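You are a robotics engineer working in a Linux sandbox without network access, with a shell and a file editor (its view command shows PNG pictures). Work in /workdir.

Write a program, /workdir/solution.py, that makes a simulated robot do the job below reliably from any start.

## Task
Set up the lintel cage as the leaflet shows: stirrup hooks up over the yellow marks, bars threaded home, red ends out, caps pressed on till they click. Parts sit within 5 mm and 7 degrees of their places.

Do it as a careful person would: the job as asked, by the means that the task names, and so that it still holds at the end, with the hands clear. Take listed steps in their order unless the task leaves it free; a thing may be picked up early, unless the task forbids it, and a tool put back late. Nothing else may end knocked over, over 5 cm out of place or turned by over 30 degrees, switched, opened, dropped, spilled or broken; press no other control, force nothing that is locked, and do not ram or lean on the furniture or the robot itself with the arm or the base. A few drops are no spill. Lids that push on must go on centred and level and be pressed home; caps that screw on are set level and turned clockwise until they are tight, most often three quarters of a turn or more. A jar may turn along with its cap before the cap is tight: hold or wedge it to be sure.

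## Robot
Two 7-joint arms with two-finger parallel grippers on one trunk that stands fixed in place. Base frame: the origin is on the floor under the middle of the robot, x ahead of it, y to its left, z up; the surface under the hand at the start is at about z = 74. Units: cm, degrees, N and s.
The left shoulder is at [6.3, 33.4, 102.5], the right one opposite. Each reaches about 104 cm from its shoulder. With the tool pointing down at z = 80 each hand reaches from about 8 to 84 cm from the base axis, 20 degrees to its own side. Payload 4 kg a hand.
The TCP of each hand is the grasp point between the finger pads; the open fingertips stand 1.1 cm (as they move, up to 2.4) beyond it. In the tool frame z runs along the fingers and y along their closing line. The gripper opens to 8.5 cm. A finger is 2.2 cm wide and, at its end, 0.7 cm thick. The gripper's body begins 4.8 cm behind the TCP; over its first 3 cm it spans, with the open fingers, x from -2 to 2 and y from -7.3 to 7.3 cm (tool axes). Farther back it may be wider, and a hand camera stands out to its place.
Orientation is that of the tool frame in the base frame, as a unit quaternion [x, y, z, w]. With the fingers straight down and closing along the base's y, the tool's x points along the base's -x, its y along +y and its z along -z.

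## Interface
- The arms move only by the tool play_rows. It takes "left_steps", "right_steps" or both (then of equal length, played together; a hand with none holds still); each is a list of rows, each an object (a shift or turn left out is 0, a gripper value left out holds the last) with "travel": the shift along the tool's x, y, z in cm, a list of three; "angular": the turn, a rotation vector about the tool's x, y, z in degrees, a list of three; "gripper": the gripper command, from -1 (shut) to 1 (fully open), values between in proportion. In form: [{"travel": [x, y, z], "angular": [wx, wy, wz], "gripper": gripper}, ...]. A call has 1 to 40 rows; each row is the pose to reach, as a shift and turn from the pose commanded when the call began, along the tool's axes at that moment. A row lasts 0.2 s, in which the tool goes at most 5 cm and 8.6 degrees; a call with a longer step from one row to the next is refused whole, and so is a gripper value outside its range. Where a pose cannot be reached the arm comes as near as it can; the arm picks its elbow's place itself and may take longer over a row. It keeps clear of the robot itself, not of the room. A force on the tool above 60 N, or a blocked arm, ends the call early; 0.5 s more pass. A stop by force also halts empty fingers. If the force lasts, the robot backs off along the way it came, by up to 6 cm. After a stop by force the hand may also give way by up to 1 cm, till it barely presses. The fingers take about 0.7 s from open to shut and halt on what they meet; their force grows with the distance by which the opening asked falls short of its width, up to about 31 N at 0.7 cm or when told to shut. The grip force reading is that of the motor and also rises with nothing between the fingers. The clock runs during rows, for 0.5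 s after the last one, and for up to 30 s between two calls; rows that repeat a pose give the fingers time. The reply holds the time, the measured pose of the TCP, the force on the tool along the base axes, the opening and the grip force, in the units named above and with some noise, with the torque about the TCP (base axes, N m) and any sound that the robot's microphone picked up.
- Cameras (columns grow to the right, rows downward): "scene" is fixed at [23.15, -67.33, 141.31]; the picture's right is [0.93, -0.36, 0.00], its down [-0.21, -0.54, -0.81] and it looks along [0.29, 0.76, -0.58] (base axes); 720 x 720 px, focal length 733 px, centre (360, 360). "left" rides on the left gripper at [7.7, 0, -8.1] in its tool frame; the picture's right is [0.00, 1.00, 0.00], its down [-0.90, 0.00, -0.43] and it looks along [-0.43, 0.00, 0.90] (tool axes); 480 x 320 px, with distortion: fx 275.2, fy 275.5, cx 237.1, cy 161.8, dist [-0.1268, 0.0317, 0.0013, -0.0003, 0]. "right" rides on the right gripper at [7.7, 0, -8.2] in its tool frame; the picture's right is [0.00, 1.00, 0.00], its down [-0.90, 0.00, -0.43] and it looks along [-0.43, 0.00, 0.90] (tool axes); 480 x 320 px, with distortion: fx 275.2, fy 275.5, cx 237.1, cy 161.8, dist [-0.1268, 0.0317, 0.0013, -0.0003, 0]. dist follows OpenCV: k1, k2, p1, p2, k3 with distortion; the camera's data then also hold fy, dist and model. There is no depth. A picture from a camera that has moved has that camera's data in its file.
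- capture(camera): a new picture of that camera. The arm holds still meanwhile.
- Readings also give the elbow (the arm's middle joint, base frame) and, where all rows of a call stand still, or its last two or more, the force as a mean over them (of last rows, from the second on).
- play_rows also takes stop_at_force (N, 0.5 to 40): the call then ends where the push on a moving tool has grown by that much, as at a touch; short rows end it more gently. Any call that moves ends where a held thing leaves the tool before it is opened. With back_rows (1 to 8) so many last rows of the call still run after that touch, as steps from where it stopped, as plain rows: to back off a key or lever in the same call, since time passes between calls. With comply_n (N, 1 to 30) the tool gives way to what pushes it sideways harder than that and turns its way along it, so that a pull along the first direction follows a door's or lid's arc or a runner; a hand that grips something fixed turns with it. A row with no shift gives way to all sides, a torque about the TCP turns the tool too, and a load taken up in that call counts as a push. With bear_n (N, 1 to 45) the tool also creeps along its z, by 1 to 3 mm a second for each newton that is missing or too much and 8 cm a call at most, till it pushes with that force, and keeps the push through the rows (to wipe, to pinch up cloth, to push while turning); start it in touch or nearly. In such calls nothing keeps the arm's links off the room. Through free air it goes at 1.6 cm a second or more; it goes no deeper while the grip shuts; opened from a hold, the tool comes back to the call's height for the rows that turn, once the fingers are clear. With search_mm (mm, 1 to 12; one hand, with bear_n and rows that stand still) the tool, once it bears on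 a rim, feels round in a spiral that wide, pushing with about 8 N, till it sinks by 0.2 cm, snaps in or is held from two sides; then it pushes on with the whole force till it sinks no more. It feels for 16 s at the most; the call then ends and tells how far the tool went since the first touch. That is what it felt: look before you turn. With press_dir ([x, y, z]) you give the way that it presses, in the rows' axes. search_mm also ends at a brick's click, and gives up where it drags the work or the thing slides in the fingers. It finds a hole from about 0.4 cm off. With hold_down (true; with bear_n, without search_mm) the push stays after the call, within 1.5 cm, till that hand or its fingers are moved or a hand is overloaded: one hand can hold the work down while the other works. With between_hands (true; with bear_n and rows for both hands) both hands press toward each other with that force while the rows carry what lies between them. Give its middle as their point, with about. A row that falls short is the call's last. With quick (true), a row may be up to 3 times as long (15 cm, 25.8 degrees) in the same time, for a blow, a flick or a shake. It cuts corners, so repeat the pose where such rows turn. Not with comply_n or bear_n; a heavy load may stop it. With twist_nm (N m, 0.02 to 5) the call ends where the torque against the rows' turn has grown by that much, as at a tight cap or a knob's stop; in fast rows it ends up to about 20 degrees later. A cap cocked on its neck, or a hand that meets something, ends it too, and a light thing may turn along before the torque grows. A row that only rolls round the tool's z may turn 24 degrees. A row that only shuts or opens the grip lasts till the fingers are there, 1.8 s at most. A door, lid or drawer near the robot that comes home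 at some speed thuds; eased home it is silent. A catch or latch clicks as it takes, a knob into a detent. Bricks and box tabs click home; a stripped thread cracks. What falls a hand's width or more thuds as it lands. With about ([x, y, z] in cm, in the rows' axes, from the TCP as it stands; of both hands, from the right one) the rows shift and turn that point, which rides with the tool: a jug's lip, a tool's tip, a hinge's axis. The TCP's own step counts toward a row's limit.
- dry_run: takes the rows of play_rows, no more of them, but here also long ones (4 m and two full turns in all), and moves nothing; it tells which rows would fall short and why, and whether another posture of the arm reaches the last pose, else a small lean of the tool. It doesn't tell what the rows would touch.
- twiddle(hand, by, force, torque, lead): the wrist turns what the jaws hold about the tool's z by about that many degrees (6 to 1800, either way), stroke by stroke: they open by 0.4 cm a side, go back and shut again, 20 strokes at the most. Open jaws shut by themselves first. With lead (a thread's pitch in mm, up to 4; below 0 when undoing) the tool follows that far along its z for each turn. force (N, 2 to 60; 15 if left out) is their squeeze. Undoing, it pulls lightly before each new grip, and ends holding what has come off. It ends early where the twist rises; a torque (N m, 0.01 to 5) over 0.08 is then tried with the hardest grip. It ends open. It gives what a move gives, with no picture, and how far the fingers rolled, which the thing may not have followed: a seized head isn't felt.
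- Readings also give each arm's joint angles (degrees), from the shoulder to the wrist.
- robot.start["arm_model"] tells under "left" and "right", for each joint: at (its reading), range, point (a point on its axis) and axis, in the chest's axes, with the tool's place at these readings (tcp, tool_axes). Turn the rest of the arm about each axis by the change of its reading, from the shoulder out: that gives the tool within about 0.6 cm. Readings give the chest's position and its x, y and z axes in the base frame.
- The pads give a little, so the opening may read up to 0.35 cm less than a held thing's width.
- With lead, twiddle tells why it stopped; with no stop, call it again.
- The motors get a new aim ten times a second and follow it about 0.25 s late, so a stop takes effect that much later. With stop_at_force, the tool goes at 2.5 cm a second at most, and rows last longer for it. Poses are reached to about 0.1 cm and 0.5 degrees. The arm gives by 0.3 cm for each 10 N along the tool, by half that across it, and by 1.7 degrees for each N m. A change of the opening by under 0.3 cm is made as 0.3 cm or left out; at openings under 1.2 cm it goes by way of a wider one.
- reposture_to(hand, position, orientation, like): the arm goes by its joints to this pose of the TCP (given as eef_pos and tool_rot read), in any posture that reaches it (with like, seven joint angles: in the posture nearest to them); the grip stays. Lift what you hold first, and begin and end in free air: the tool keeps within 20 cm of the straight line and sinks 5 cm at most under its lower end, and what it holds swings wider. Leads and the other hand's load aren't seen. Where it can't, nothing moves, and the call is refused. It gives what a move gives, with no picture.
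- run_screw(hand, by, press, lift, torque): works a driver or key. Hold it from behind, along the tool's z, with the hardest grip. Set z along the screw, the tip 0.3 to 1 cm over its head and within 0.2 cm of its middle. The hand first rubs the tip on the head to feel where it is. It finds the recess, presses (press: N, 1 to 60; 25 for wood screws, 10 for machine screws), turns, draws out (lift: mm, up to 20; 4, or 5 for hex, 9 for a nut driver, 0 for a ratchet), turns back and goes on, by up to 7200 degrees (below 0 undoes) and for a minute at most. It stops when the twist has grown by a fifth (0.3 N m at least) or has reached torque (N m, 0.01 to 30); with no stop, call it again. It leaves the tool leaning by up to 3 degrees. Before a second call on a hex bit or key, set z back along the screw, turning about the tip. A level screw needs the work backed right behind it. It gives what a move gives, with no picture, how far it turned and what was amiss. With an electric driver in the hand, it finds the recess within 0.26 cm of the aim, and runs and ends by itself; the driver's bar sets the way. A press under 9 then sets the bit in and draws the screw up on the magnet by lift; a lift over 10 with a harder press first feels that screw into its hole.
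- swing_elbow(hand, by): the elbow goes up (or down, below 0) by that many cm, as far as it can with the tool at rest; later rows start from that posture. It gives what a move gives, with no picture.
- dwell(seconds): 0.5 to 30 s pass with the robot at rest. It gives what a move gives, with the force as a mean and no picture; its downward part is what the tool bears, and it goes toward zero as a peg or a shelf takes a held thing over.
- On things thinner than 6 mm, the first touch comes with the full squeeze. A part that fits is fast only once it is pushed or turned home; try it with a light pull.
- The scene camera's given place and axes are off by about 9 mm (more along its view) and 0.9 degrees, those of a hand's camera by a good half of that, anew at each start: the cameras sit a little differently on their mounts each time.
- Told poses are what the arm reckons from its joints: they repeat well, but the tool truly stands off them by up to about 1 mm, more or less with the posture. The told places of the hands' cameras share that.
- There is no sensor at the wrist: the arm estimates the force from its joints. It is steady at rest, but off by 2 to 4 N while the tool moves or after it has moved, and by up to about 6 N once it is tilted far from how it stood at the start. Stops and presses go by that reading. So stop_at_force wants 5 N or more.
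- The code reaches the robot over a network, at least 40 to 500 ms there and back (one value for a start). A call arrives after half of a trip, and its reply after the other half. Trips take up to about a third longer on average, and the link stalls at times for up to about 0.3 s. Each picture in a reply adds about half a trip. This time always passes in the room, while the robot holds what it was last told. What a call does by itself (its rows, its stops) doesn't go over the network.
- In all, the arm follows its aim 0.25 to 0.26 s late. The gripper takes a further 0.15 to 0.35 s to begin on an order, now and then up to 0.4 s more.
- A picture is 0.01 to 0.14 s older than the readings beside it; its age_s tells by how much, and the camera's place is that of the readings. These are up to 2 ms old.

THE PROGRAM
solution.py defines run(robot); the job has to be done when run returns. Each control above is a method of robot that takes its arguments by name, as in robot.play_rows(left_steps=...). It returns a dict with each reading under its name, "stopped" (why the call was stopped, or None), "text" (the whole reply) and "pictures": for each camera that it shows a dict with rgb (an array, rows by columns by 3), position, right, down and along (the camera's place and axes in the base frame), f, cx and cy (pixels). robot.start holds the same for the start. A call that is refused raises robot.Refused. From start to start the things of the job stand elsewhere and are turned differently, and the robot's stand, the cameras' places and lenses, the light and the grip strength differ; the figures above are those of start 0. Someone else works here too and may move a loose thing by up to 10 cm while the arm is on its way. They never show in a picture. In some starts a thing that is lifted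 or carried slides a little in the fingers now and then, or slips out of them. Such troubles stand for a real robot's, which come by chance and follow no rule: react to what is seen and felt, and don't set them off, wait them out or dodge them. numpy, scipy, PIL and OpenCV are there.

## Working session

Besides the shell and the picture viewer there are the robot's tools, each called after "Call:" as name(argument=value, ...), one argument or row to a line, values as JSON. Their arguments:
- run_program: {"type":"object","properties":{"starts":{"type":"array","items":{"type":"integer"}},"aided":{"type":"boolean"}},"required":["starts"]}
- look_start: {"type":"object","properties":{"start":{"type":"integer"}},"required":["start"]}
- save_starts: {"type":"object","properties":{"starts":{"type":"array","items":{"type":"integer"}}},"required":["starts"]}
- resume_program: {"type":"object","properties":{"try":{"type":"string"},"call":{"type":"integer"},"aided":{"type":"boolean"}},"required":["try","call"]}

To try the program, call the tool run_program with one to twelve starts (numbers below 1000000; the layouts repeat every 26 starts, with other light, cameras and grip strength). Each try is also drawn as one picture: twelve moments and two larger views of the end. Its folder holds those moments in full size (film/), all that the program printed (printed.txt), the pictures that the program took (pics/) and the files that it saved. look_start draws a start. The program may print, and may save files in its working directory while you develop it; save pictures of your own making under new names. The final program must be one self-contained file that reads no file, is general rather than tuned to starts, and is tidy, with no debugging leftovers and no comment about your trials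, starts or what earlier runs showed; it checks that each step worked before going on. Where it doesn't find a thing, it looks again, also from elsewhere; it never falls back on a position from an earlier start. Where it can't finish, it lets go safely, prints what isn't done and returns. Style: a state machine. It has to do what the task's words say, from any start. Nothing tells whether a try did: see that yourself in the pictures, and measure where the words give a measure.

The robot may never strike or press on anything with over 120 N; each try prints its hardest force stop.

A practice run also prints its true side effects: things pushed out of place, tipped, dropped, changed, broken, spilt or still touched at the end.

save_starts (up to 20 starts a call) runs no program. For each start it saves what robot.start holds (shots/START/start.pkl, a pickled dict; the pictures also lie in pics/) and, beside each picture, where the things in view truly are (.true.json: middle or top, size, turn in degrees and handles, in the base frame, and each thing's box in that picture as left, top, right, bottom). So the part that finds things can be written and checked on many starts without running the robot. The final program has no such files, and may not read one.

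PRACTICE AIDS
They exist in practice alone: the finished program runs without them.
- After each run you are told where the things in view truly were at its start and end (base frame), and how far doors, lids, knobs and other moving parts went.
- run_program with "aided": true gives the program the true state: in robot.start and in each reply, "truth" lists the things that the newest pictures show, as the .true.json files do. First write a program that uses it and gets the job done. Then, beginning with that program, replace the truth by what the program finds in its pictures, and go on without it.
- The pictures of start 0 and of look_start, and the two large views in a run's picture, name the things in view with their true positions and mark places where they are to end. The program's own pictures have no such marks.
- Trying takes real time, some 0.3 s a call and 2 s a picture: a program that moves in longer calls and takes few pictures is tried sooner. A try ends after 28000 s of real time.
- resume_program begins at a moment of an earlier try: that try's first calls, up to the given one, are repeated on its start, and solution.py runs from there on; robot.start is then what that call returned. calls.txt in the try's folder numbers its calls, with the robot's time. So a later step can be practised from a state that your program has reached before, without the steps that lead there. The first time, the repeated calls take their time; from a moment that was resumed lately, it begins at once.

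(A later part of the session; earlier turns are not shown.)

```bash
cd /workdir; wc -l src/*.py; cat dev/build.sh; cat src/00_head.py src/10_arm.py
```

```text
  170 src/00_head.py
  231 src/10_arm.py
   19 src/15_wire.py
  181 src/20_view.py
  108 src/30_jig.py
  305 src/40_parts.py
  128 src/45_find.py
  239 src/50_room.py
  468 src/60_job.py
 1849 total
#!/bin/bash
# usage: build.sh [extra dev files...]   (no args: final program)
cd /workdir; cat src/*.py "$@" > solution.py; mkdir -p /tmp/b; cd /tmp/b; python -c "import runpy; runpy.run_path('/workdir/solution.py')" && wc -l /workdir/solution.py
"""Sets up a lintel cage in its jig: five stirrups, four bars and four caps.

The left hand sets the stirrups; the right hand threads the bars and presses the caps on.
Whichever hand is free watches the other one with its camera. Things are found by fitting
their outlines to several pictures at once, after both hand cameras have been calibrated on
the jig. The class Job at the end is the state machine.

Units are cm, degrees and N. A pose is a 4 x 4 matrix in the robot's base frame.
"""
import itertools
from collections import namedtuple
from contextlib import suppress
from functools import cache, cached_property, partial

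import cv2
import numpy as np
from scipy.ndimage import gaussian_filter1d
from scipy.spatial import cKDTree
from scipy.spatial.transform import Rotation

# The jig, in its own frame: the origin lies in the middle of its bed, x runs across it,
# y along it from the entry plate to the end plate, and z up.
BENCH_Z = 74.0
BED_HEIGHT = 3.5
SLOT_Y = (-11.0, -5.5, 0.0, 5.5, 11.0)
POST_HEIGHT = 5.0
HOLE_X = (3.125, -3.125)
HOLE_Z = (1.3, 9.57)
ENTRY_Y = -17.39
PLATE_Y = 15.0
HOME_Y = 16.9
JIG_BOXES = (
    [((-7.0, -17.8, -BED_HEIGHT), (7.0, 17.8, 0.0)),
     ((-5.3, ENTRY_Y, 0.0), (5.3, -PLATE_Y, 12.0)),
     ((-5.3, PLATE_Y, 0.0), (5.3, 17.3, 12.0))]
    + [((x - 0.75, y - 0.8, 0.0), (x + 0.75, y + 0.8, POST_HEIGHT))
       for x in (-4.45, 4.45) for y in SLOT_Y])

FULL_OPENING = 8.5
PAD_HALF = 1.1
CAMERA_IN_TOOL = np.array([[0.0, -0.9028, -0.43, 7.7],
                           [1.0, 0.0, 0.0, 0.0],
                           [0.0, -0.43, 0.9028, -8.1],
                           [0.0, 0.0, 0.0, 1.0]])
X, Y, Z = np.eye(3)
RANDOM = np.random.default_rng(0)


class Setback(Exception):
    """A step did not work out; the job looks at the bench again and goes on from there."""


class NoWay(Setback):
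    """A hand cannot get to a pose."""


# ----------------------------------------------------------------------------- geometry

def unit(vectors):
    vectors = np.asarray(vectors)
    return vectors / (np.linalg.norm(vectors, axis=-1, keepdims=True) + 1e-9)


def turn(rotation_vector):
    return Rotation.from_rotvec(rotation_vector, degrees=True).as_matrix()


def turn_vector(rotation):
    return Rotation.from_matrix(rotation).as_rotvec(degrees=True)


def make_pose(position=(0.0, 0.0, 0.0), rotation=np.eye(3)):
    """One pose, or a stack of them."""
    position, rotation = np.asarray(position), np.asarray(rotation)
    pose = np.zeros(np.broadcast_shapes(position.shape[:-1], rotation.shape[:-2]) + (4, 4))
    pose[..., :3, :3], pose[..., :3, 3], pose[..., 3, 3] = rotation, position, 1.0
    return pose


def place(pose):
    return pose[..., :3, 3]


def axes(pose):
    return pose[..., :3, :3]


def inverse(pose):
    return make_pose(-axes(pose).T @ place(pose), axes(pose).T)


def rotate(pose, vectors):
    return np.asarray(vectors, float) @ np.swapaxes(axes(pose), -1, -2)


def transform(pose, points):
    return rotate(pose, points) + (place(pose) if pose.ndim == 2 else place(pose)[:, None])


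def shifted(pose, shift):
    return make_pose(place(pose) + shift, axes(pose))


def nudged(pose, change):
    """The pose shifted along its own axes by change[:3] and turned about them by change[3:]."""
    change = np.asarray(change, float)
    return pose @ make_pose(change[..., :3], turn(change[..., 3:]))


def gap(first, second):
    """The distance and the angle between two poses."""
    return (np.linalg.norm(place(first) - place(second)),
            np.linalg.norm(turn_vector(axes(first).T @ axes(second))))


def tool_axes(yaw, lean=0.0):
    """Fingers down with the camera looking along yaw; a lean swings the fingers that way too."""
    return turn(yaw * Z) @ turn((180.0 - lean) * Y)


def between(start, end, step, angle_step=7.5):
    """Evenly spaced poses after start, up to and including end."""
    distance, angle = gap(start, end)
    count = int(max(1, np.ceil(distance / step), np.ceil(angle / angle_step)))
    share = np.arange(1, count + 1)[:, None] / count
    change = inverse(start) @ end
    return list(nudged(start, share * np.r_[place(change), turn_vector(axes(change))]))


def path(waypoints, step, angle_step=7.5):
    """Poses on the straight lines from the first waypoint through all the others."""
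    return [pose for start, end in zip(waypoints, waypoints[1:]) if max(gap(start, end)) > 0.005
            for pose in between(start, end, step, angle_step)]


def swung(pose, pivot, angles):
    """The pose turned about the axes of a pivot."""
    return nudged(pivot, (0, 0, 0, *angles)) @ inverse(pivot) @ pose


def boxes_at(pose, boxes):
    """Boxes given by two corners in the frame of a pose, as (frame, lows, highs)."""
    corners = np.array(boxes, float)
    return pose, corners.min(axis=1), corners.max(axis=1)


def fingertip(opening):
    """How far the fingertips stand beyond the TCP."""
    return np.sqrt(5.7 ** 2 - (opening / 2 - 0.55) ** 2) - 3.3


def finger_boxes(opening):
    tip, half = fingertip(opening), opening / 2
    return [((-wide, side * (half + inner), tip - back), (wide, side * (half + outer), tip - front))
            for side in (-1, 1)
            for wide, inner, outer, front, back in ((1.1, 0.0, 0.75, 0.0, 2.0),
                                                    (1.1, 0.0, 1.4, 2.0, 3.8),
                                                    (1.5, 0.1, 2.7, 3.7, 5.8),
                                                    (1.9, 0.8, 4.2, 4.8, 7.5))]


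def hand_boxes(opening):
    """The fingers, the gripper's body, the wrist and the cameras, in the tool's frame."""
    return finger_boxes(opening) + [((-2.0, -7.3, -9.0), (2.0, 7.3, -4.8)),
                                    ((-4.6, -4.6, -36.0), (4.6, 4.6, -8.0)),
                                    ((4.0, -2.4, -13.0), (10.5, 2.4, -6.8)),
                                    ((4.0, -4.7, -19.5), (9.0, 4.7, -13.5)),
                                    ((-7.0, -2.2, -14.5), (-4.0, 2.2, -9.5))]


# --------------------------------------------------------------------------------- arms

class Kinematics:
    """One arm's joints, for choosing postures that stay clear of their limits."""

    SWIVEL = 2
    SWIVELS = (0, -20, 20, -40, 40, -60, 60, -75, 75)
    HAND_LENGTH = 31.0

    def __init__(self, start, side):
        model = start["arm_model"][side]
        chest = make_pose(start["chest position"], np.array(start["chest axes"]).T)
        self.zero = np.array(model["at"], float)
        self.limits = np.array(model["range"], float)
        self.points = transform(chest, model["point"])
        self.axes = unit(rotate(chest, model["axis"]))
        self.tool = chest @ make_pose(model["tcp"], np.array(model["tool_axes"]).T)
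        self.skews = np.cross(np.eye(3), self.axes[:, None])
        self.shoulder = self.points[1]
        self.span = np.linalg.norm(self.points[[3, 5]] - self.points[[1, 3]], axis=1).sum()

    def forward(self, joints):
        """The tool's pose, and each joint's point and axis."""
        angles = np.radians(joints - self.zero)[:, None, None]
        turns = (np.eye(3) + np.sin(angles) * self.skews
                 + (1 - np.cos(angles)) * self.skews @ self.skews)
        rotation, shift = np.eye(3), np.zeros(3)
        points, directions = np.empty((7, 3)), np.empty((7, 3))
        for k in range(7):
            points[k], directions[k] = rotation @ self.points[k] + shift, rotation @ self.axes[k]
            rotation = rotation @ turns[k]
            shift = points[k] - rotation @ self.points[k]
        return make_pose(shift, rotation) @ self.tool, points, directions

    def solve(self, goal, joints):
        """The joints next to the given ones that reach the goal with the same swivel, or None."""
        joints = np.array(joints, float)
        for _ in range(25):
            pose, points, directions = self.forward(joints)
            error = np.r_[place(goal) - place(pose),
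                          30 * np.radians(turn_vector(axes(goal) @ axes(pose).T))]
            if np.abs(error).max() < 0.05:
                return joints
            jacobian = np.c_[np.cross(directions, place(pose) - points), 30 * directions].T
            jacobian[:, self.SWIVEL] = 0.0
            step = np.degrees(jacobian.T @ np.linalg.solve(jacobian @ jacobian.T + np.eye(6), error))
            joints += step * min(1.0, 25 / np.abs(step).max())
        return None

    def strain(self, joints):
        """How awkward a posture is; infinite if it cannot be taken."""
        if joints is None:
            return np.inf
        margins = np.minimum(joints - self.limits[:, 0], self.limits[:, 1] - joints)
        margins = np.r_[margins, abs(joints[5]) + 5]
        if margins.min() < 10:
            return np.inf
        return (joints[self.SWIVEL] / 60) ** 2 + (np.maximum(0, 35 - margins) ** 2).sum() / 150

    def posture(self, goal):
        """The easiest elbow-up posture for a pose, or None."""
        wrist = place(goal) - self.HAND_LENGTH * goal[:3, 2] - self.shoulder
        if np.linalg.norm(wrist) > self.span:
            return None
        bearing = np.degrees(np.arctan2(wrist[1], wrist[0])) * self.axes[0, 2]
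        best = None
        for swivel in self.SWIVELS:
            if (swivel / 60) ** 2 >= self.strain(best):
                break
            seed = np.array([bearing + swivel / 2, 35, swivel, 80, 0, 65, 0], float)
            pose, _, directions = self.forward(seed)
            seed[6] = turn_vector(axes(goal) @ axes(pose).T) @ directions[6]
            joints = self.solve(goal, seed)
            if joints is not None:
                best = min(best, (joints + 180) % 360 - 180, key=self.strain)
        return best

    def track(self, joints, waypoints):
        """The posture after following the waypoints, or None if that runs into a limit."""
        for pose in path(waypoints, 6.0, 15.0):
            joints = self.solve(pose, joints)
            if joints is None or min((joints - self.limits[:, 0]).min(),
                                     (self.limits[:, 1] - joints).min()) < 6:
                return None
        return joints


class Link:
    """The robot, its newest readings and whether it has heard a click."""

    def __init__(self, robot):
        self.robot = robot
        self.readings = robot.start
        self.clicked = False

    def call(self, control, **arguments):
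        try:
            reply = getattr(self.robot, control)(**arguments)
        except self.robot.Refused as refusal:
            raise NoWay(f"the robot refused {control}: {refusal}") from None
        if "time" in reply:
            self.readings = reply
        self.clicked |= any(sound in str(reply.get("heard")) for sound in ("snap", "click"))
        return reply


class Arm:
    """Moves one hand through poses, and keeps track of the pose that is commanded."""

    def __init__(self, link, side):
        self.link, self.side = link, side
        self.kinematics = Kinematics(link.robot.start, side)
        self.aim = self.pose
        self.mount = np.zeros(6)
        self.tint = np.zeros(3)
        self.other = None
        self.load = self.grasp = None

    def reading(self, name):
        return np.array(self.link.readings[f"{self.side}_{name}"], float)

    @property
    def pose(self):
        rotation = Rotation.from_quat(self.reading("tool_rot")).as_matrix()
        return make_pose(self.reading("eef_pos"), rotation)

    @property
    def joints(self):
        return self.reading("joint angles")

    @property
    def opening(self):
        return float(self.reading("width"))

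    @property
    def force(self):
        return self.reading("wrist_force")

    @property
    def holding(self):
        return self.load is not None and self.opening > 0.6 * self.grasp.width

    @property
    def load_pose(self):
        return self.pose @ inverse(self.grasp.tool)

    def tool_for(self, load_pose):
        """The tool's pose that puts the held part at a pose."""
        return load_pose @ self.grasp.tool

    def solids(self, pose):
        """The hand and what it holds, with the tool at a pose."""
        solids = [boxes_at(pose, hand_boxes(self.opening))]
        if self.load:
            solids.append(boxes_at(pose @ inverse(self.grasp.tool), self.load.BOXES))
        return solids

    def play(self, rows, **options):
        return self.link.call("play_rows", **{f"{self.side}_steps": rows}, **options)

    def next_rows(self, poses):
        """As many of the poses as fit into one call, as rows."""
        rows, previous = [], np.zeros(3)
        for pose in poses[:40]:
            change = inverse(self.aim) @ pose
            angular = turn_vector(axes(change))
            if rows and np.linalg.norm(angular - previous) > 8.5:
                break
            rows.append({"travel": place(change).tolist(), "angular": angular.tolist()})
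            previous = angular
        return rows

    def follow(self, waypoints, step=3.5, guard=None):
        """Goes straight from one waypoint to the next. False if a push of guard N ended that."""
        poses = path([self.aim] + waypoints, step)
        options = {} if guard is None else {"stop_at_force": guard}
        while poses:
            rows = self.next_rows(poses)
            heading = unit(place(poses[len(rows) - 1]) - place(self.aim))
            reply = self.play(rows, **options)
            stopped = reply["stopped"]
            if stopped:
                if "row's line" in stopped:
                    progress = (place(self.pose) - place(self.aim)) @ heading
                    self.aim = shifted(self.aim, progress * heading)
                else:
                    self.aim = self.pose
                if guard is not None and "as was asked" in stopped:
                    return False
                raise Setback(stopped.split(";")[0])
            if "out of reach" in reply["text"]:
                self.aim = self.pose
                raise NoWay(f"out of the {self.side} arm's reach")
            self.aim, poses = poses[len(rows) - 1], poses[len(rows):]
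        return True

    def move(self, waypoints, step=3.5):
        """Follows waypoints through free air and makes sure that the hand has arrived."""
        goal = waypoints[-1]
        for allowed in (0.15, 0.25, 0.4):
            self.follow(waypoints, step)
            distance, angle = gap(self.pose, goal)
            if distance < allowed and angle < 4 * allowed:
                return
            self.link.call("dwell", seconds=0.5)
            self.aim, waypoints, step = self.pose, [goal], 1.0
            if distance > 3:
                break
        raise Setback(f"the {self.side} hand fell short by {distance:.1f} cm")

    def reposture(self, goal, joints):
        stopped = self.link.call(
            "reposture_to", hand=self.side, position=place(goal).tolist(),
            orientation=Rotation.from_matrix(axes(goal)).as_quat().tolist(),
            like=joints.tolist())["stopped"]
        self.aim = self.pose if stopped else goal
        if stopped:
            raise Setback(stopped.split(";")[0])

    def press(self, direction, force, **options):
        """Lets the tool creep in a direction till it pushes with a force."""
        self.play([{}] * 8, bear_n=force, press_dir=(direction @ axes(self.aim)).tolist(), **options)
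        self.aim = self.pose

    def open_to(self, opening):
        self.play([{"gripper": float(np.clip(2 * opening / FULL_OPENING - 1, -1, 1))}])

    def look(self):
        return View(self.link.call("capture", camera=self.side)["pictures"][self.side], self)
```

```bash
cd /workdir; cat src/50_room.py
```

```text
# ---------------------------------------------------------------------------- the bench

def surface(solid, spacing=0.6):
    """Points that cover the faces of a solid's boxes."""
    frame, lows, highs = solid
    points = []
    for low, high in zip(lows, highs):
        counts = np.ceil((high - low) / spacing).astype(int) + 1
        grid = np.stack(np.meshgrid(*map(np.linspace, low, high, counts)), axis=-1).reshape(-1, 3)
        points.append(grid[((grid == low) | (grid == high)).any(axis=1)])
    return transform(frame, np.concatenate(points))


def lowest(solid):
    frame, lows, highs = solid
    return frame[2, 3] + np.minimum(lows * frame[2, :3], highs * frame[2, :3]).sum(axis=1).min()


def clearance(solids, obstacles, floor=BENCH_Z):
    """How far the solids stay from the obstacle points and above the floor, up to 3 cm."""
    least = min(3.0, min(map(lowest, solids)) - floor)
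    for frame, lows, highs in solids:
        local = (obstacles - place(frame)) @ axes(frame)
        for axis in (1, 0, 2):
            local = local[(local[:, axis] > lows[:, axis].min() - least)
                          & (local[:, axis] < highs[:, axis].max() + least)]
        outside = np.maximum(lows[:, None] - local, local - highs[:, None]).max(axis=2)
        least = outside.min(initial=least)
    return least


def raised(pose, height):
    return shifted(pose, max(0.0, height - pose[2, 3]) * Z)


def drawn_back(tool, distance=5.0):
    return shifted(tool, -distance * tool[:3, 2])


class Access(namedtuple("Access", "cost pose grasp opening")):
    """How the open hand gets to and from a grasp on a part that lies at a pose."""

    @property
    def tool(self):
        return self.pose @ self.grasp.tool


class Bench:
    """What stands on the bench, and how the hands get about above it."""

    SAFE_Z = 106.0
    ABOVE_PARTS_Z = BENCH_Z + 10

    def __init__(self):
        self.fixtures = []
        self.fixture_points = np.zeros((0, 3))
        self.parts = []
        self.failed_tools = []

    def add_fixture(self, solid, spacing=0.6):
        self.fixtures.append(solid)
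        self.fixture_points = np.r_[self.fixture_points, surface(solid, spacing)]

    def part_solids(self, *left_out):
        return [boxes_at(part.pose, part.BOXES) for part in self.parts
                if part.pose is not None and part not in left_out]

    def solids(self, *left_out):
        return self.fixtures + self.part_solids(*left_out)

    def part_points(self, *left_out):
        return np.concatenate([np.zeros((0, 3)), *map(surface, self.part_solids(*left_out))])

    def obstacles(self, *left_out):
        """Points on all that stands on the bench."""
        return np.r_[self.fixture_points, self.part_points(*left_out)]

    @staticmethod
    def other_hand(arm):
        return np.concatenate([surface(solid, 2.0) for solid in arm.other.solids(arm.other.pose)])

    def route(self, arm, start, goal, halfway=None):
        """The lowest clear way to the goal: up, across by way of the halfway axes, and down."""
        if clearance(arm.solids(goal), self.other_hand(arm), floor=0.0) < 1.5:
            raise NoWay(f"the {arm.other.side} hand is in the way")
        if halfway is None:
            halfway = axes(start) @ turn(turn_vector(axes(start).T @ axes(goal)) / 2)
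        obstacles = np.r_[self.obstacles(), self.other_hand(arm)]

        def free(waypoints, margin):
            return all(clearance(arm.solids(pose), obstacles) > margin
                       for pose in waypoints[:1] + path(waypoints, 1.2, 4.0))

        wide = 2.5 if arm.load and not arm.grasp.firm else 1.0
        tight = min(1.2, *(clearance(arm.solids(pose), obstacles) for pose in (start, goal))) - 0.4
        if gap(start, goal)[0] < 2 and gap(start, goal)[1] < 15 and free([start, goal], tight):
            return [start, goal]
        detours = [0 * X] + [size * side for size in (4, 12) for side in (-Y, -X, Y, X)]
        for height in np.arange(min(start[2, 3], goal[2, 3]), 135.0, 1.5):
            top, end = raised(start, height), raised(goal, height)
            if not (free([top], wide) and free([end], wide)):
                continue
            if not (free([start, top], tight) and free([end, goal], tight)):
                break
            for detour in detours:
                across = [top, make_pose((place(top) + place(end)) / 2 + detour, halfway), end]
                if free(across, wide):
                    return [start, *across, goal]
        raise NoWay(f"no clear way for the {arm.side} hand")

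    def travel(self, arm, goal):
        """Takes a hand through free air to a pose, and the arm into an easy posture."""
        kinematics, halfway = arm.kinematics, None
        joints = kinematics.posture(goal)
        if joints is None:
            raise NoWay(f"out of the {arm.side} arm's reach")
        if abs(joints[6] - arm.joints[6]) > 120:
            by_joints = axes(kinematics.forward((arm.joints + joints) / 2)[0])
            fingers = unit(arm.aim[:3, 2] + goal[:3, 2])
            halfway = turn(np.degrees(np.cross(by_joints[:, 2], fingers))) @ by_joints
        waypoints = self.route(arm, arm.aim, goal, halfway)
        reached = kinematics.track(arm.joints, waypoints)
        extra_strain = kinematics.strain(reached) - kinematics.strain(joints)
        awkward = extra_strain > 6 if arm.load else extra_strain > 1.5 or np.abs(reached - joints).max() > 70
        if awkward and len(waypoints) > 2:
            return self.swing_over(arm, goal, joints)
        arm.follow(waypoints[1:2], 2.0)
        arm.follow(waypoints[2:-1])
        return arm.move([goal])

    def swing_over(self, arm, goal, joints):
        """Goes to a pose by way of a change of posture high above the bench, near the shoulder if need be."""
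        kinematics = arm.kinematics

        def above(pose):
            return raised(pose, self.SAFE_Z + (8 if arm.load else 0))

        def near_shoulder(pose):
            outward = (place(pose) - kinematics.shoulder) * (X + Y)
            upright = turn(np.degrees(np.cross(pose[:3, 2], -Z))) @ axes(pose)
            return above(make_pose(place(pose) - outward + 45 * unit(outward), upright))

        for aloft in (above, near_shoulder):
            with suppress(NoWay):
                up, down = self.route(arm, arm.aim, aloft(arm.aim)), self.route(arm, aloft(goal), goal)
                posture = kinematics.track(joints, down[::-1])
                if posture is not None:
                    arm.follow(up[1:], 2.5)
                    arm.reposture(down[0], posture)
                    return arm.move(down[1:])
        raise NoWay(f"the {arm.side} arm cannot change its posture")

    def viewpoint(self, arm, eye, target):
        """The handiest tool pose that puts the arm's camera at the eye, looking at the target."""
        along = unit(target - eye)
        right = unit(np.cross(along, Z + 0.01 * X))
        camera = make_pose(eye, np.array([right, np.cross(along, right), along]).T)
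        obstacles, best = np.r_[self.obstacles(), self.other_hand(arm)], (np.inf, None)
        for roll in range(0, 360, 30):
            pose = nudged(camera, (0, 0, 0, 0, 0, roll)) @ inverse(CAMERA_IN_TOOL)
            hand = [boxes_at(pose, hand_boxes(FULL_OPENING))]
            if pose[2, 2] > -0.3 or clearance(hand, obstacles, self.ABOVE_PARTS_Z) < 2.5:
                continue
            joints = arm.kinematics.posture(pose)
            if joints is not None:
                cost = arm.kinematics.strain(joints) + np.abs(joints - arm.joints).max() / 120 + 2 * pose[2, 2]
                best = min(best, (cost, pose), key=lambda choice: choice[0])
        if best[1] is None:
            raise NoWay(f"the {arm.side} camera cannot get there")
        return best[1]

    def look(self, arm, target, offsets, most=None):
        """Pictures of a target from those of the offsets that the arm's camera can get to."""
        views = []
        for offset in offsets:
            with suppress(NoWay):
                self.travel(arm, self.viewpoint(arm, target + offset, target))
                if arm.opening < FULL_OPENING - 0.5:
                    arm.open_to(FULL_OPENING)
                views.append(arm.look())
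            if len(views) == most:
                break
        return views

    def over_spot(self, arm, spots):
        """A tool pose that holds the arm's load as flat as it can, just above one of the spots."""
        obstacles, choices = self.obstacles(), []
        for spot, yaw, tilt in itertools.product(spots, range(0, 360, 15), (0 * X, X, -X, Y, -Y)):
            tool = make_pose(rotation=tool_axes(yaw) @ turn(30 * tilt))
            middle, height = transform(tool, place(inverse(arm.grasp.tool))), 2.5 - min(map(lowest, arm.solids(tool)))
            choices.append((middle[2] + height + gap(arm.aim, tool)[1] / 90,
                            shifted(tool, spot - middle * (X + Y) + height * Z)))
        for _, tool in sorted(choices, key=lambda choice: choice[0]):
            if (clearance(arm.solids(shifted(tool, -2.5 * Z)), obstacles, floor=0.0) > 1.5
                    and arm.kinematics.posture(tool) is not None):
                return tool
        raise NoWay(f"there is no room to set the {arm.load.NAME} down")

    def access(self, arm, part, pose, grasp, obstacles):
        """The access to a grasp on a part that lies at a pose, or None. Those that have failed cost more."""
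        tool = pose @ grasp.tool

        def room(opening, distance, points):
            return clearance([boxes_at(drawn_back(tool, distance), hand_boxes(opening))], points, BENCH_Z - 1)

        if (tool[2, 2] > 0.05 or clearance([boxes_at(tool, hand_boxes(grasp.width))], obstacles[:0]) < 0
                or room(grasp.width, 0, obstacles) < 0.1):
            return None
        points = np.r_[obstacles, surface(boxes_at(pose, part.BOXES))]
        least, opening = max((min(0.8, *(room(opening, distance, points) for distance in (0, 2, 5))), opening)
                             for opening in grasp.width + np.array([0.9, 1.6, 2.2]))
        joints = arm.kinematics.posture(drawn_back(tool)) if least > 0.1 else None
        strain = np.inf if joints is None else arm.kinematics.strain(arm.kinematics.solve(tool, joints))
        failures = sum(np.less(gap(tool, failed), (2, 20)).all() for failed in self.failed_tools)
        cost = strain / 2 + 2 * (0.8 - least) + failures
        return Access(cost, pose, grasp, opening) if cost < np.inf else None

    def put(self, arm, part, grasp, goals, obstacles):
        """The easiest access to one of the goals for a part in a grasp, or None."""
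        accesses = [self.access(arm, part, goal, grasp, obstacles) for goal in goals]
        return min(filter(None, accesses), key=lambda access: access.cost, default=None)

    def pick(self, arm, part, grasps, goals=()):
        """The easiest access to a part, with a grasp that also suits one of the goals if any are given."""
        obstacles, best, least = self.obstacles(part), None, np.inf
        for symmetry in part.SYMMETRIES:
            for grasp in sorted(grasps, key=lambda grasp: grasp.cost):
                if grasp.cost + 0.2 > least:
                    break
                pick = self.access(arm, part, part.plain(part.pose) @ symmetry, grasp, obstacles)
                if pick and grasp.cost + pick.cost + 0.2 < least:
                    put = self.put(arm, part, grasp, goals, obstacles) if goals else pick
                    if put and grasp.cost + pick.cost + put.cost < least:
                        best, least = pick, grasp.cost + pick.cost + put.cost
            if best:
                break
        return best
```

```bash
cd /workdir; cat src/60_job.py
```

```text
# ------------------------------------------------------------------------------ the job

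class Seat:
    """Where one part belongs, and the part that sits there once the step is done.

    The sag is the angle by which a bar droops before the end plate bears its tip.
    """

    def __init__(self, name, kind, pose, sag=0.0):
        self.name, self.kind, self.pose, self.sag = name, kind, pose, sag
        self.part = None
        self.tries = 0

    def along(self, distance):
        return shifted(self.pose, distance * self.pose[:3, 1])

    def slanted(self, distance, pitch, yaw):
        """A bar's pose on its way in, swung about its bearing in the entry plate."""
        pitch += np.interp(distance, (-4.5, -3.0), (0.0, self.sag))
        return swung(self.along(distance), self.along(Bar.HALF - HOME_Y - PLATE_Y), (pitch, 0, yaw))

    def offset(self, pose):
        return transform(inverse(self.pose), place(pose))

    def holds(self, pose):
        distance, angle = gap(self.pose, self.kind.plain(pose))
        return distance < (0.6 if self.kind is Bar else 0.4) and angle < 5

    def entered_by(self, pose):
        """Whether a bar at a pose has its tip in this seat's hole, or a cap is on its bar."""
        if self.kind is Bar:
            hole = transform(inverse(pose), place(self.along(Bar.HALF + ENTRY_Y + 0.8 - HOME_Y)))
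            return np.hypot(hole[0], hole[2]) < 1 and hole[1] < Bar.HALF
        return self.kind is Cap and np.linalg.norm(self.offset(pose)) < 1.5

    def goal_from(self, pose):
        """How far one grip takes a part that is at a pose; a bar needs two."""
        return self.along(-14) if self.kind is Bar and not self.entered_by(pose) else self.pose


class Job:
    """The state machine. Each state is a method that returns the next one."""

    PATIENCE = 30
    TRIES_PER_SEAT = 10
    TRIES_PER_GRIP = 3
    # In the jig's frame: where a camera goes relative to what it looks at, where idle hands wait,
    # and where the bench is bare.
    ALL_ROUND = [(-14, -18, 26), (10, -17, 27), (0, 0, 33), (10, 17, 27), (-14, 18, 26), (-21, 2, 25),
                 (-3, -20, 26), (-3, 20, 26), (-9, 0, 30)]
    WATCH_FROM = {Stirrup: [(-14, -28, 17), (-22, -24, 22), (-4, -32, 24), (-30, -14, 26)],
                  Bar: [(-26, 6, 19), (-20, 20, 24), (-10, 30, 28), (-28, 0, 28)],
                  Cap: [(-22, 6, 11), (-26, 6, 19), (-20, 20, 24), (-10, 30, 28), (-28, 0, 28)]}
    PARKING = {"left": (-16, 32, 32), "right": (-16, -50, 32)}
    BARE_SPOTS = {"left": [(-8, 27), (-2, 27), (-14, 27)], "right": [(0, -34), (0, -44)]}
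    # How near to the entry plate the TCP may come, as y in the jig's frame.
    PUSH_LIMIT = -20.7
    # The pitches and yaws at which a bar is tried if it snags, and the forces for pressing a cap.
    SLANTS = [(0, 0), (1.2, 0), (-1.2, 0), (0, 0.8), (0, -0.8), (2.4, 0)]
    CAP_FORCES = (16, 23, 30, 36, 42)

    def __init__(self, robot):
        self.link = Link(robot)
        self.left, self.right = Arm(self.link, "left"), Arm(self.link, "right")
        self.left.other, self.right.other = self.right, self.left
        self.bench = Bench()
        self.jig = None
        self.seats = []
        self.holders = {Stirrup: [], Bar: [], Cap: []}
        self.arm = self.left
        self.seat = self.part = self.access = self.trouble_spot = None
        self.mishaps = 0

    def run(self):
        state, setbacks = self.find_jig, 0
        while state and setbacks < self.PATIENCE:
            try:
                state = state()
            except Setback as setback:
                print(f"{state.__name__}: {setback}")
                state, setbacks = self.recover, setbacks + 1
        self.finish()

    # Helpers

    def set_jig(self, jig):
        """Starts the bench anew, with the jig and the leaflet's stand behind it."""
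        self.jig, self.bench = jig, Bench()
        self.bench.add_fixture(boxes_at(jig, JIG_BOXES))
        stand = nudged(jig, (13, 0, -BED_HEIGHT, 0, 35, 0))
        self.bench.add_fixture(boxes_at(stand, [((0, -46, 0), (0.5, 18, 33))]), 1.5)

    def look(self, arm, target, offsets, most=None):
        return self.bench.look(arm, target, rotate(self.jig, offsets), most)

    def park(self, arm):
        position = transform(self.jig, self.PARKING[arm.side])
        self.bench.travel(arm, make_pose(position, tool_axes(180 if arm is self.left else 90)))

    def go(self, tool):
        """Takes the working hand to a pose; the other hand makes way if it has to."""
        try:
            self.bench.travel(self.arm, tool)
        except NoWay:
            self.park(self.arm.other)
            self.bench.travel(self.arm, tool)

    def loose_parts(self, kind):
        seated = [seat.part for seat in self.seats]
        return [part for part in self.bench.parts if type(part) is kind and part not in seated]

    def vacant_holders(self, part):
        others = self.bench.part_points(part)
        return [nudged(holder, (0, 0, 0, 0, 0, yaw)) for holder in self.holders[type(part)]
                for yaw in ((0, 180) if type(part) is Stirrup else (0,))
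                if clearance([boxes_at(holder, part.BOXES)], others) > 0.4]

    def way_to_take(self, part, last_resort):
        """An access that takes a part straight to the seat, else to a holder, else just off its place."""
        seat, pick = self.seat, partial(self.bench.pick, self.arm, part)
        firm, goals = [grasp for grasp in part.grasps() if grasp.firm], [seat.goal_from(part.pose)]
        access = seat.kind is Bar and seat.entered_by(part.pose) and pick(Bar.END_GRASPS, goals) or pick(firm, goals)
        if not access and (last_resort or not part.stored(part.pose)):
            goals = self.vacant_holders(part) + (goals if seat.kind is Stirrup else [])
            access = pick(part.grasps(), goals)
        return pick(part.grasps()) if last_resort and not access else access

    def way_to_put(self, goals):
        return self.bench.put(self.arm, self.part, self.arm.grasp, goals, self.bench.obstacles(self.part))

    def check_grip(self):
        if not self.arm.holding:
            raise Setback(f"the {self.part.NAME} is not in the fingers")

    def measure_load(self, target):
        """Finds out with both cameras how the part sits in the fingers, in which it may have slid."""
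        arm, kind = self.arm, self.seat.kind
        views = self.look(arm.other, target, self.WATCH_FROM[kind], 1) + [arm.look()]
        self.check_grip()
        rod, pose, share = arm.pose @ arm.grasp.rod, None, 0.0
        for slip in kind.SLIPS:
            result = fit(kind, swung(arm.load_pose, rod, slip), views, self.bench.solids(),
                         (0.1, 1, 1, 15, 2 if arm.grasp.firm else 15, 2), pivot=rod)
            pose, share = max((pose, share), result, key=lambda result: result[1])
            if share > 0.7:
                break
        if share < kind.LEAST_SHARE:
            raise Setback(f"the {kind.NAME} does not show where the fingers should hold it")
        arm.grasp = arm.grasp._replace(tool=inverse(pose) @ arm.pose)

    def bring_to(self, pose, target):
        """Carries the part to a pose, and corrects for the way it then sits in the fingers."""
        self.go(self.arm.tool_for(pose))
        for _ in range(3):
            self.measure_load(target)
            distance, angle = gap(self.arm.load_pose, pose)
            self.go(self.arm.tool_for(pose))
            if distance < 0.6 and angle < 3:
                break

    def lower_to(self, pose, height):
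        """Lowers the part from a height above a pose till it rests there."""
        arm, above = self.arm, shifted(pose, height * Z)
        self.bring_to(above, place(above) - 2 * Z)
        arm.follow([arm.tool_for(pose)], 0.5, guard=10)
        self.check_grip()
        if gap(arm.load_pose, pose)[0] > 0.5:
            arm.move([arm.tool_for(above)], 1.5)
            raise Setback(f"the {self.part.NAME} does not go all the way down")

    def let_go(self, opening):
        arm = self.arm
        self.part.pose, arm.load = self.part.plain(arm.load_pose), None
        arm.open_to(opening)
        arm.move([drawn_back(arm.aim)], 2.0)

    def lose_track(self, pose):
        """Marks the part as one that has to be looked for, beginning near a pose."""
        self.trouble_spot, self.part.pose = place(pose), None

    def locate(self, part, views, spread=(1, 1, 1, 20, 20, 20)):
        """Updates the pose of a part that should be about where it was. False if it does not show."""
        pose, share = fit(type(part), part.pose, views, self.bench.solids(part), spread)
        if share > part.LEAST_SHARE:
            part.pose = pose
        return share > part.LEAST_SHARE

    def take_stock(self, kind, views, centre):
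        """Checks the known parts of a kind that are in view, and searches for the missing ones."""
        def gone(part):
            in_view = part.pose is not None and sum(view.project(place(part.pose))[1] for view in views) >= 3
            return in_view and not self.locate(part, views)

        for part in filter(gone, self.loose_parts(kind)):
            part.pose = None
        for seat in self.seats:
            if seat.kind is kind is Stirrup and seat.part and (gone(seat.part) or not seat.holds(seat.part.pose)):
                seat.part.pose = seat.part = None
        lost = [part for part in self.loose_parts(kind) if part.pose is None]
        known = [part.pose for part in self.bench.parts if type(part) is kind and part.pose is not None]
        found = search(kind, len(lost), views, centre, self.bench.solids(), known)
        for part, pose in zip(lost, found):
            part.pose = pose
        for part in lost[:len(found)]:
            self.locate(part, views)
            if self.seat is None and kind.stored(part.pose):
                self.holders[kind].append(kind.on_holder(part.pose))
                self.bench.add_fixture(boxes_at(self.holders[kind][-1], kind.HOLDER))

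    # States

    def find_jig(self):
        """Looks for the jig, first from where the hands are and then from elsewhere."""
        def overviews():
            yield self.left.look()
            yield self.right.look()
            for arm, y in ((self.left, 25), (self.left, 50), (self.right, -10), (self.right, -35)):
                yield from self.bench.look(arm, np.array([62, y, BENCH_Z]), [(-20, 0, 46)])

        for view in overviews():
            clearness, jig = spot_jig(view)
            if clearness > 0.3:
                self.set_jig(calibrate(jig, [view])[0])
                return self.measure_jig
        raise Setback("the jig does not show")

    def measure_jig(self):
        """Calibrates both cameras on the jig, reads its marks and lays out the steps of the job."""
        views = []
        for arm, sights in ((self.left, ((-9, (-22, -6, 19)), (-9, (6, 14, 24)), (0, (-14, 18, 24)),
                                         (9, (-22, 0, 16)), (9, (-6, -18, 19)), (9, (8, -12, 22)))),
                            (self.right, ((8, (-14, -22, 22)), (6, (0, -26, 24)), (-6, (-24, -4, 19)),
                                          (-8, (0, -10, 24)), (-16, (-14, -20, 18)), (-16, (2, -22, 17))))):
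            self.park(arm.other)
            for y, offset in sights:
                views += self.look(arm, transform(self.jig, (0, y, 4)), [offset])
        jig, shares = calibrate(self.jig, views)
        for arm in (self.left, self.right):
            if sum(share > 0.6 for view, share in zip(views, shares) if view.arm is arm) < 3:
                raise Setback(f"the jig does not match the {arm.side} hand's pictures")
        sides = marked_sides(jig, views)
        self.set_jig(jig)
        for slot in reversed(range(len(SLOT_Y))):
            pose = make_pose((0, SLOT_Y[slot], 5.5), turn(90 * (1 + sides[slot]) * Z))
            self.seats.append(Seat(f"stirrup {slot + 1}", Stirrup, jig @ pose))
        for row, z, sag in zip(("lower", "upper"), HOLE_Z, (0.0, 1.4)):
            for kind, y in ((Bar, HOME_Y - Bar.HALF), (Cap, HOME_Y - 2 * Bar.HALF + 0.5)):
                self.seats += [Seat(f"{row} {side} {kind.NAME}", kind, jig @ make_pose((x, y, z)), sag)
                               for side, x in zip(("far", "near"), HOLE_X)]
        self.bench.parts = [seat.kind() for seat in self.seats]
        return self.survey

    def survey(self):
        """Looks all round for the parts whose place is not known."""
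        for arm, kinds, spots in (
                (self.right, (Bar, Cap), [(-6, -38), (2, -24), (2, -54), (-16, -18), (8, -8), (-18, -56)]),
                (self.left, (Stirrup,), [(-16, 3), (-2, 0), (-12, -14), (-12, 20), (9, 8), (9, -14)])):
            centres = [transform(self.jig, (x, y, 0)) for x, y in spots]
            if arm is self.arm and self.trouble_spot is not None:
                centres.insert(0, np.r_[(centres[0] + 2 * self.trouble_spot)[:2] / 3, self.jig[2, 3]])
            for centre in centres:
                if all(part.pose is not None for kind in kinds for part in self.loose_parts(kind)):
                    break
                self.park(arm.other)
                views = self.look(arm, centre, np.multiply(self.ALL_ROUND, 1.2 if Bar in kinds else 1.0), 6)
                for kind in kinds:
                    self.take_stock(kind, views, centre)
        self.trouble_spot = None
        return self.choose

    def choose(self):
        """Takes the next step of the leaflet, a part for it, and a way to take hold of that part."""
        self.seat = seat = next((seat for seat in self.seats if seat.part is None), None)
        if seat is None or seat.tries >= self.TRIES_PER_SEAT:
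            return None
        if seat.tries == 0:
            self.link.clicked = False
        seat.tries += 1
        self.arm, self.part = self.left if seat.kind is Stirrup else self.right, None
        parts = [part for part in self.loose_parts(seat.kind) if part.pose is not None]
        parts.sort(key=lambda part: (not seat.holds(part.pose), not seat.entered_by(part.pose), part.stored(part.pose),
                                     -place(part.pose) @ rotate(self.jig, part.TAKEN_FROM)))
        if not parts:
            raise Setback(f"no {seat.kind.NAME} shows")
        if seat.holds(parts[0].pose) and (seat.kind is not Cap or self.link.clicked):
            seat.part = parts[0]
            return self.choose
        for last_resort, part in itertools.product((False, True), parts):
            access = self.way_to_take(part, last_resort)
            if access:
                self.part, self.access = part, access
                return self.pick
        for part in parts:
            part.pose = None
        raise Setback(f"there is no way to take hold of a {seat.kind.NAME}")

    def pick(self):
        """Goes to the part, makes sure that it is still there, and takes hold of it."""
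        arm, part, access = self.arm, self.part, self.access
        tool_in_part = inverse(part.pose) @ access.tool
        self.go(drawn_back(access.tool))
        if not self.locate(part, [arm.look()], (0.4, 0.4, 0.2, 2, 2, 2)):
            raise Setback(f"the {part.NAME} is no longer where it was")
        tool = part.pose @ tool_in_part
        arm.open_to(access.opening)
        arm.follow([drawn_back(tool, 4.0), tool], 0.5, guard=10)
        if gap(arm.pose, tool)[0] > 0.5:
            raise Setback(f"something is in the way of the {part.NAME}")
        arm.open_to(0.0)
        if abs(arm.opening - access.grasp.width) > 0.3:
            raise Setback(f"the fingers did not close on the {part.NAME} as they should")
        arm.load, arm.grasp, part.pose, self.mishaps = part, access.grasp, None, 0
        return self.deliver if arm.grasp.firm else self.lift

    def lift(self):
        """Lifts a part that is in a makeshift grip, and looks how it has settled in the fingers."""
        arm = self.arm
        if not arm.follow([shifted(arm.aim, 9 * Z)], 0.5, guard=12):
            raise Setback(f"the {self.part.NAME} is caught on something")
        self.measure_load(place(arm.load_pose))
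        return self.deliver

    def deliver(self):
        """Decides where the part can go with the grip that the hand has on it."""
        arm, seat = self.arm, self.seat
        fitting = {Stirrup: self.seat_stirrup, Bar: self.thread_bar, Cap: self.press_cap}[seat.kind]
        if seat.entered_by(arm.load_pose):
            return fitting if self.mishaps < self.TRIES_PER_GRIP else self.withdraw
        choices = []
        if self.mishaps < self.TRIES_PER_GRIP and (arm.grasp.firm or seat.kind is Stirrup):
            choices.append((fitting, [seat.goal_from(arm.load_pose)]))
        if self.mishaps < self.TRIES_PER_GRIP + 2:
            choices.append((self.lay_down, self.vacant_holders(self.part)))
        for state, goals in choices:
            access = self.way_to_put(goals)
            if access:
                self.access = access
                return state
        return self.set_down

    def seat_stirrup(self):
        """Lowers the stirrup between its posts."""
        self.lower_to(self.seat.pose, POST_HEIGHT + 1.5)
        self.let_go(self.access.opening)
        return self.verify

    def thread_bar(self):
        """Pushes the bar in as far as this grip allows, and wiggles it where it snags."""
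        arm, seat = self.arm, self.seat
        if not seat.entered_by(arm.load_pose):
            ready = seat.along(ENTRY_Y - 1.8 - HOME_Y)
            self.bring_to(ready, transform(ready, (Bar.HALF - 2) * Y))
        elif self.mishaps:
            self.measure_load(transform(arm.load_pose, (Bar.HALF - 6) * Y))
        overshoot = transform(inverse(self.jig), place(arm.tool_for(seat.pose)))[1] - self.PUSH_LIMIT
        depth = -overshoot if overshoot > 1 else 0.0
        for slant in self.SLANTS:
            way = np.arange(depth or 2.0, seat.offset(arm.load_pose)[1], -0.5)[::-1]
            arm.follow([arm.tool_for(seat.slanted(distance, *slant)) for distance in way], 0.6, guard=12)
            self.check_grip()
            reached = seat.offset(arm.load_pose)[1]
            if reached > depth - 0.9:
                arm.follow([arm.tool_for(seat.along(reached + 0.2))], 0.5)
                self.let_go(self.access.opening)
                return self.choose if depth else self.verify
            entered = seat.entered_by(arm.load_pose)
            arm.follow([arm.tool_for(seat.along(reached - 2.0))], 0.5)
            if not entered:
                break
        raise Setback("the bar has run against something")

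    def press_cap(self):
        """Slides the cap onto the bar's end and presses harder and harder till it clicks."""
        arm, seat, onward = self.arm, self.seat, self.seat.pose[:3, 1]
        if not seat.entered_by(arm.load_pose):
            distance = min(4.0, gap(arm.load_pose, seat.pose)[0])
            self.bring_to(seat.along(-distance), place(seat.along(-2.0)))
        arm.follow([arm.tool_for(seat.pose)], 0.3, guard=10)
        self.check_grip()
        if not seat.entered_by(arm.load_pose):
            arm.press(onward, 10, search_mm=5)
        if not seat.entered_by(arm.load_pose):
            arm.move([arm.tool_for(seat.along(-3.2))], 1.0)
            raise Setback("the cap does not slide onto the bar")
        for force in self.CAP_FORCES:
            if not self.link.clicked:
                self.check_grip()
                arm.press(onward, force, comply_n=3)
        arm.press(onward, 3, comply_n=3)
        self.let_go(self.access.opening)
        if not self.link.clicked:
            raise Setback("the cap has not clicked")
        return self.verify

    def verify(self):
        """Looks whether the part sits in its place now that the hand is off it."""
        views = [self.arm.look(), self.arm.other.look()]
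        if not (self.locate(self.part, views, (0.4, 0.4, 0.4, 5, 5, 5)) and self.seat.holds(self.part.pose)):
            raise Setback(f"the {self.seat.name} does not sit in its place")
        self.seat.part = self.part
        return self.choose

    def withdraw(self):
        """Draws out a bar that would not stay in its hole alone, or else lets go of the part where it is."""
        arm, seat = self.arm, self.seat
        if seat.offset(arm.load_pose)[1] < Bar.HALF - HOME_Y + ENTRY_Y:
            arm.move([arm.tool_for(seat.along(ENTRY_Y - 2.5 - HOME_Y))], 1.0)
            return self.deliver
        self.let_go(self.access.opening)
        self.lose_track(self.part.pose)
        return self.survey

    def lay_down(self):
        """Puts the part on a holder, from where it can be taken with a better grip."""
        self.lower_to(self.access.pose, 4.5)
        self.let_go(self.access.opening)
        self.lose_track(self.part.pose)
        return self.survey

    def set_down(self):
        """Lowers the part onto a bare spot of the bench, as flat as it will go."""
        arm = self.arm
        spots = transform(self.jig, [(x, y, -BED_HEIGHT) for x, y in self.BARE_SPOTS[arm.side]])
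        self.go(self.bench.over_spot(arm, spots))
        room = lowest(boxes_at(arm.aim, hand_boxes(arm.opening))) - BENCH_Z
        arm.follow([shifted(arm.aim, -room * Z)], 0.4, guard=8)
        self.let_go(arm.grasp.width + 2)
        self.lose_track(self.part.pose)
        return self.survey

    def recover(self):
        """Goes on with what is still in the hand; else backs off and takes stock."""
        arm, part = self.arm, self.part
        if not self.seats:
            return self.find_jig
        if part is None or part.pose is None and not arm.load:
            return self.survey
        self.bench.failed_tools.append(self.access.tool)
        if arm.holding:
            self.mishaps += 1
            return self.deliver
        self.lose_track(arm.load_pose if arm.load else part.pose)
        arm.load = None
        if arm.opening < self.access.opening - 0.3:
            arm.open_to(self.access.opening)
        arm.follow([drawn_back(arm.aim)], 2.0)
        return self.survey

    def finish(self):
        """Sets down what is still held, takes the hands away and tells what is not done."""
        arm = self.arm
        with suppress(Setback):
            if arm.holding and self.seat.entered_by(arm.load_pose):
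                self.withdraw()
            if arm.holding:
                self.set_down()
        with suppress(Setback):
            if arm.load:
                self.let_go(self.access.opening)
        for hand in (arm, arm.other) if self.jig is not None else ():
            with suppress(Setback):
                self.park(hand)
        undone = [seat.name for seat in self.seats if seat.part is None] if self.seats else ["the whole cage"]
        print("Not done: " + ", ".join(undone) if undone else "The cage is set up.")


def run(robot):
    Job(robot).run()
```

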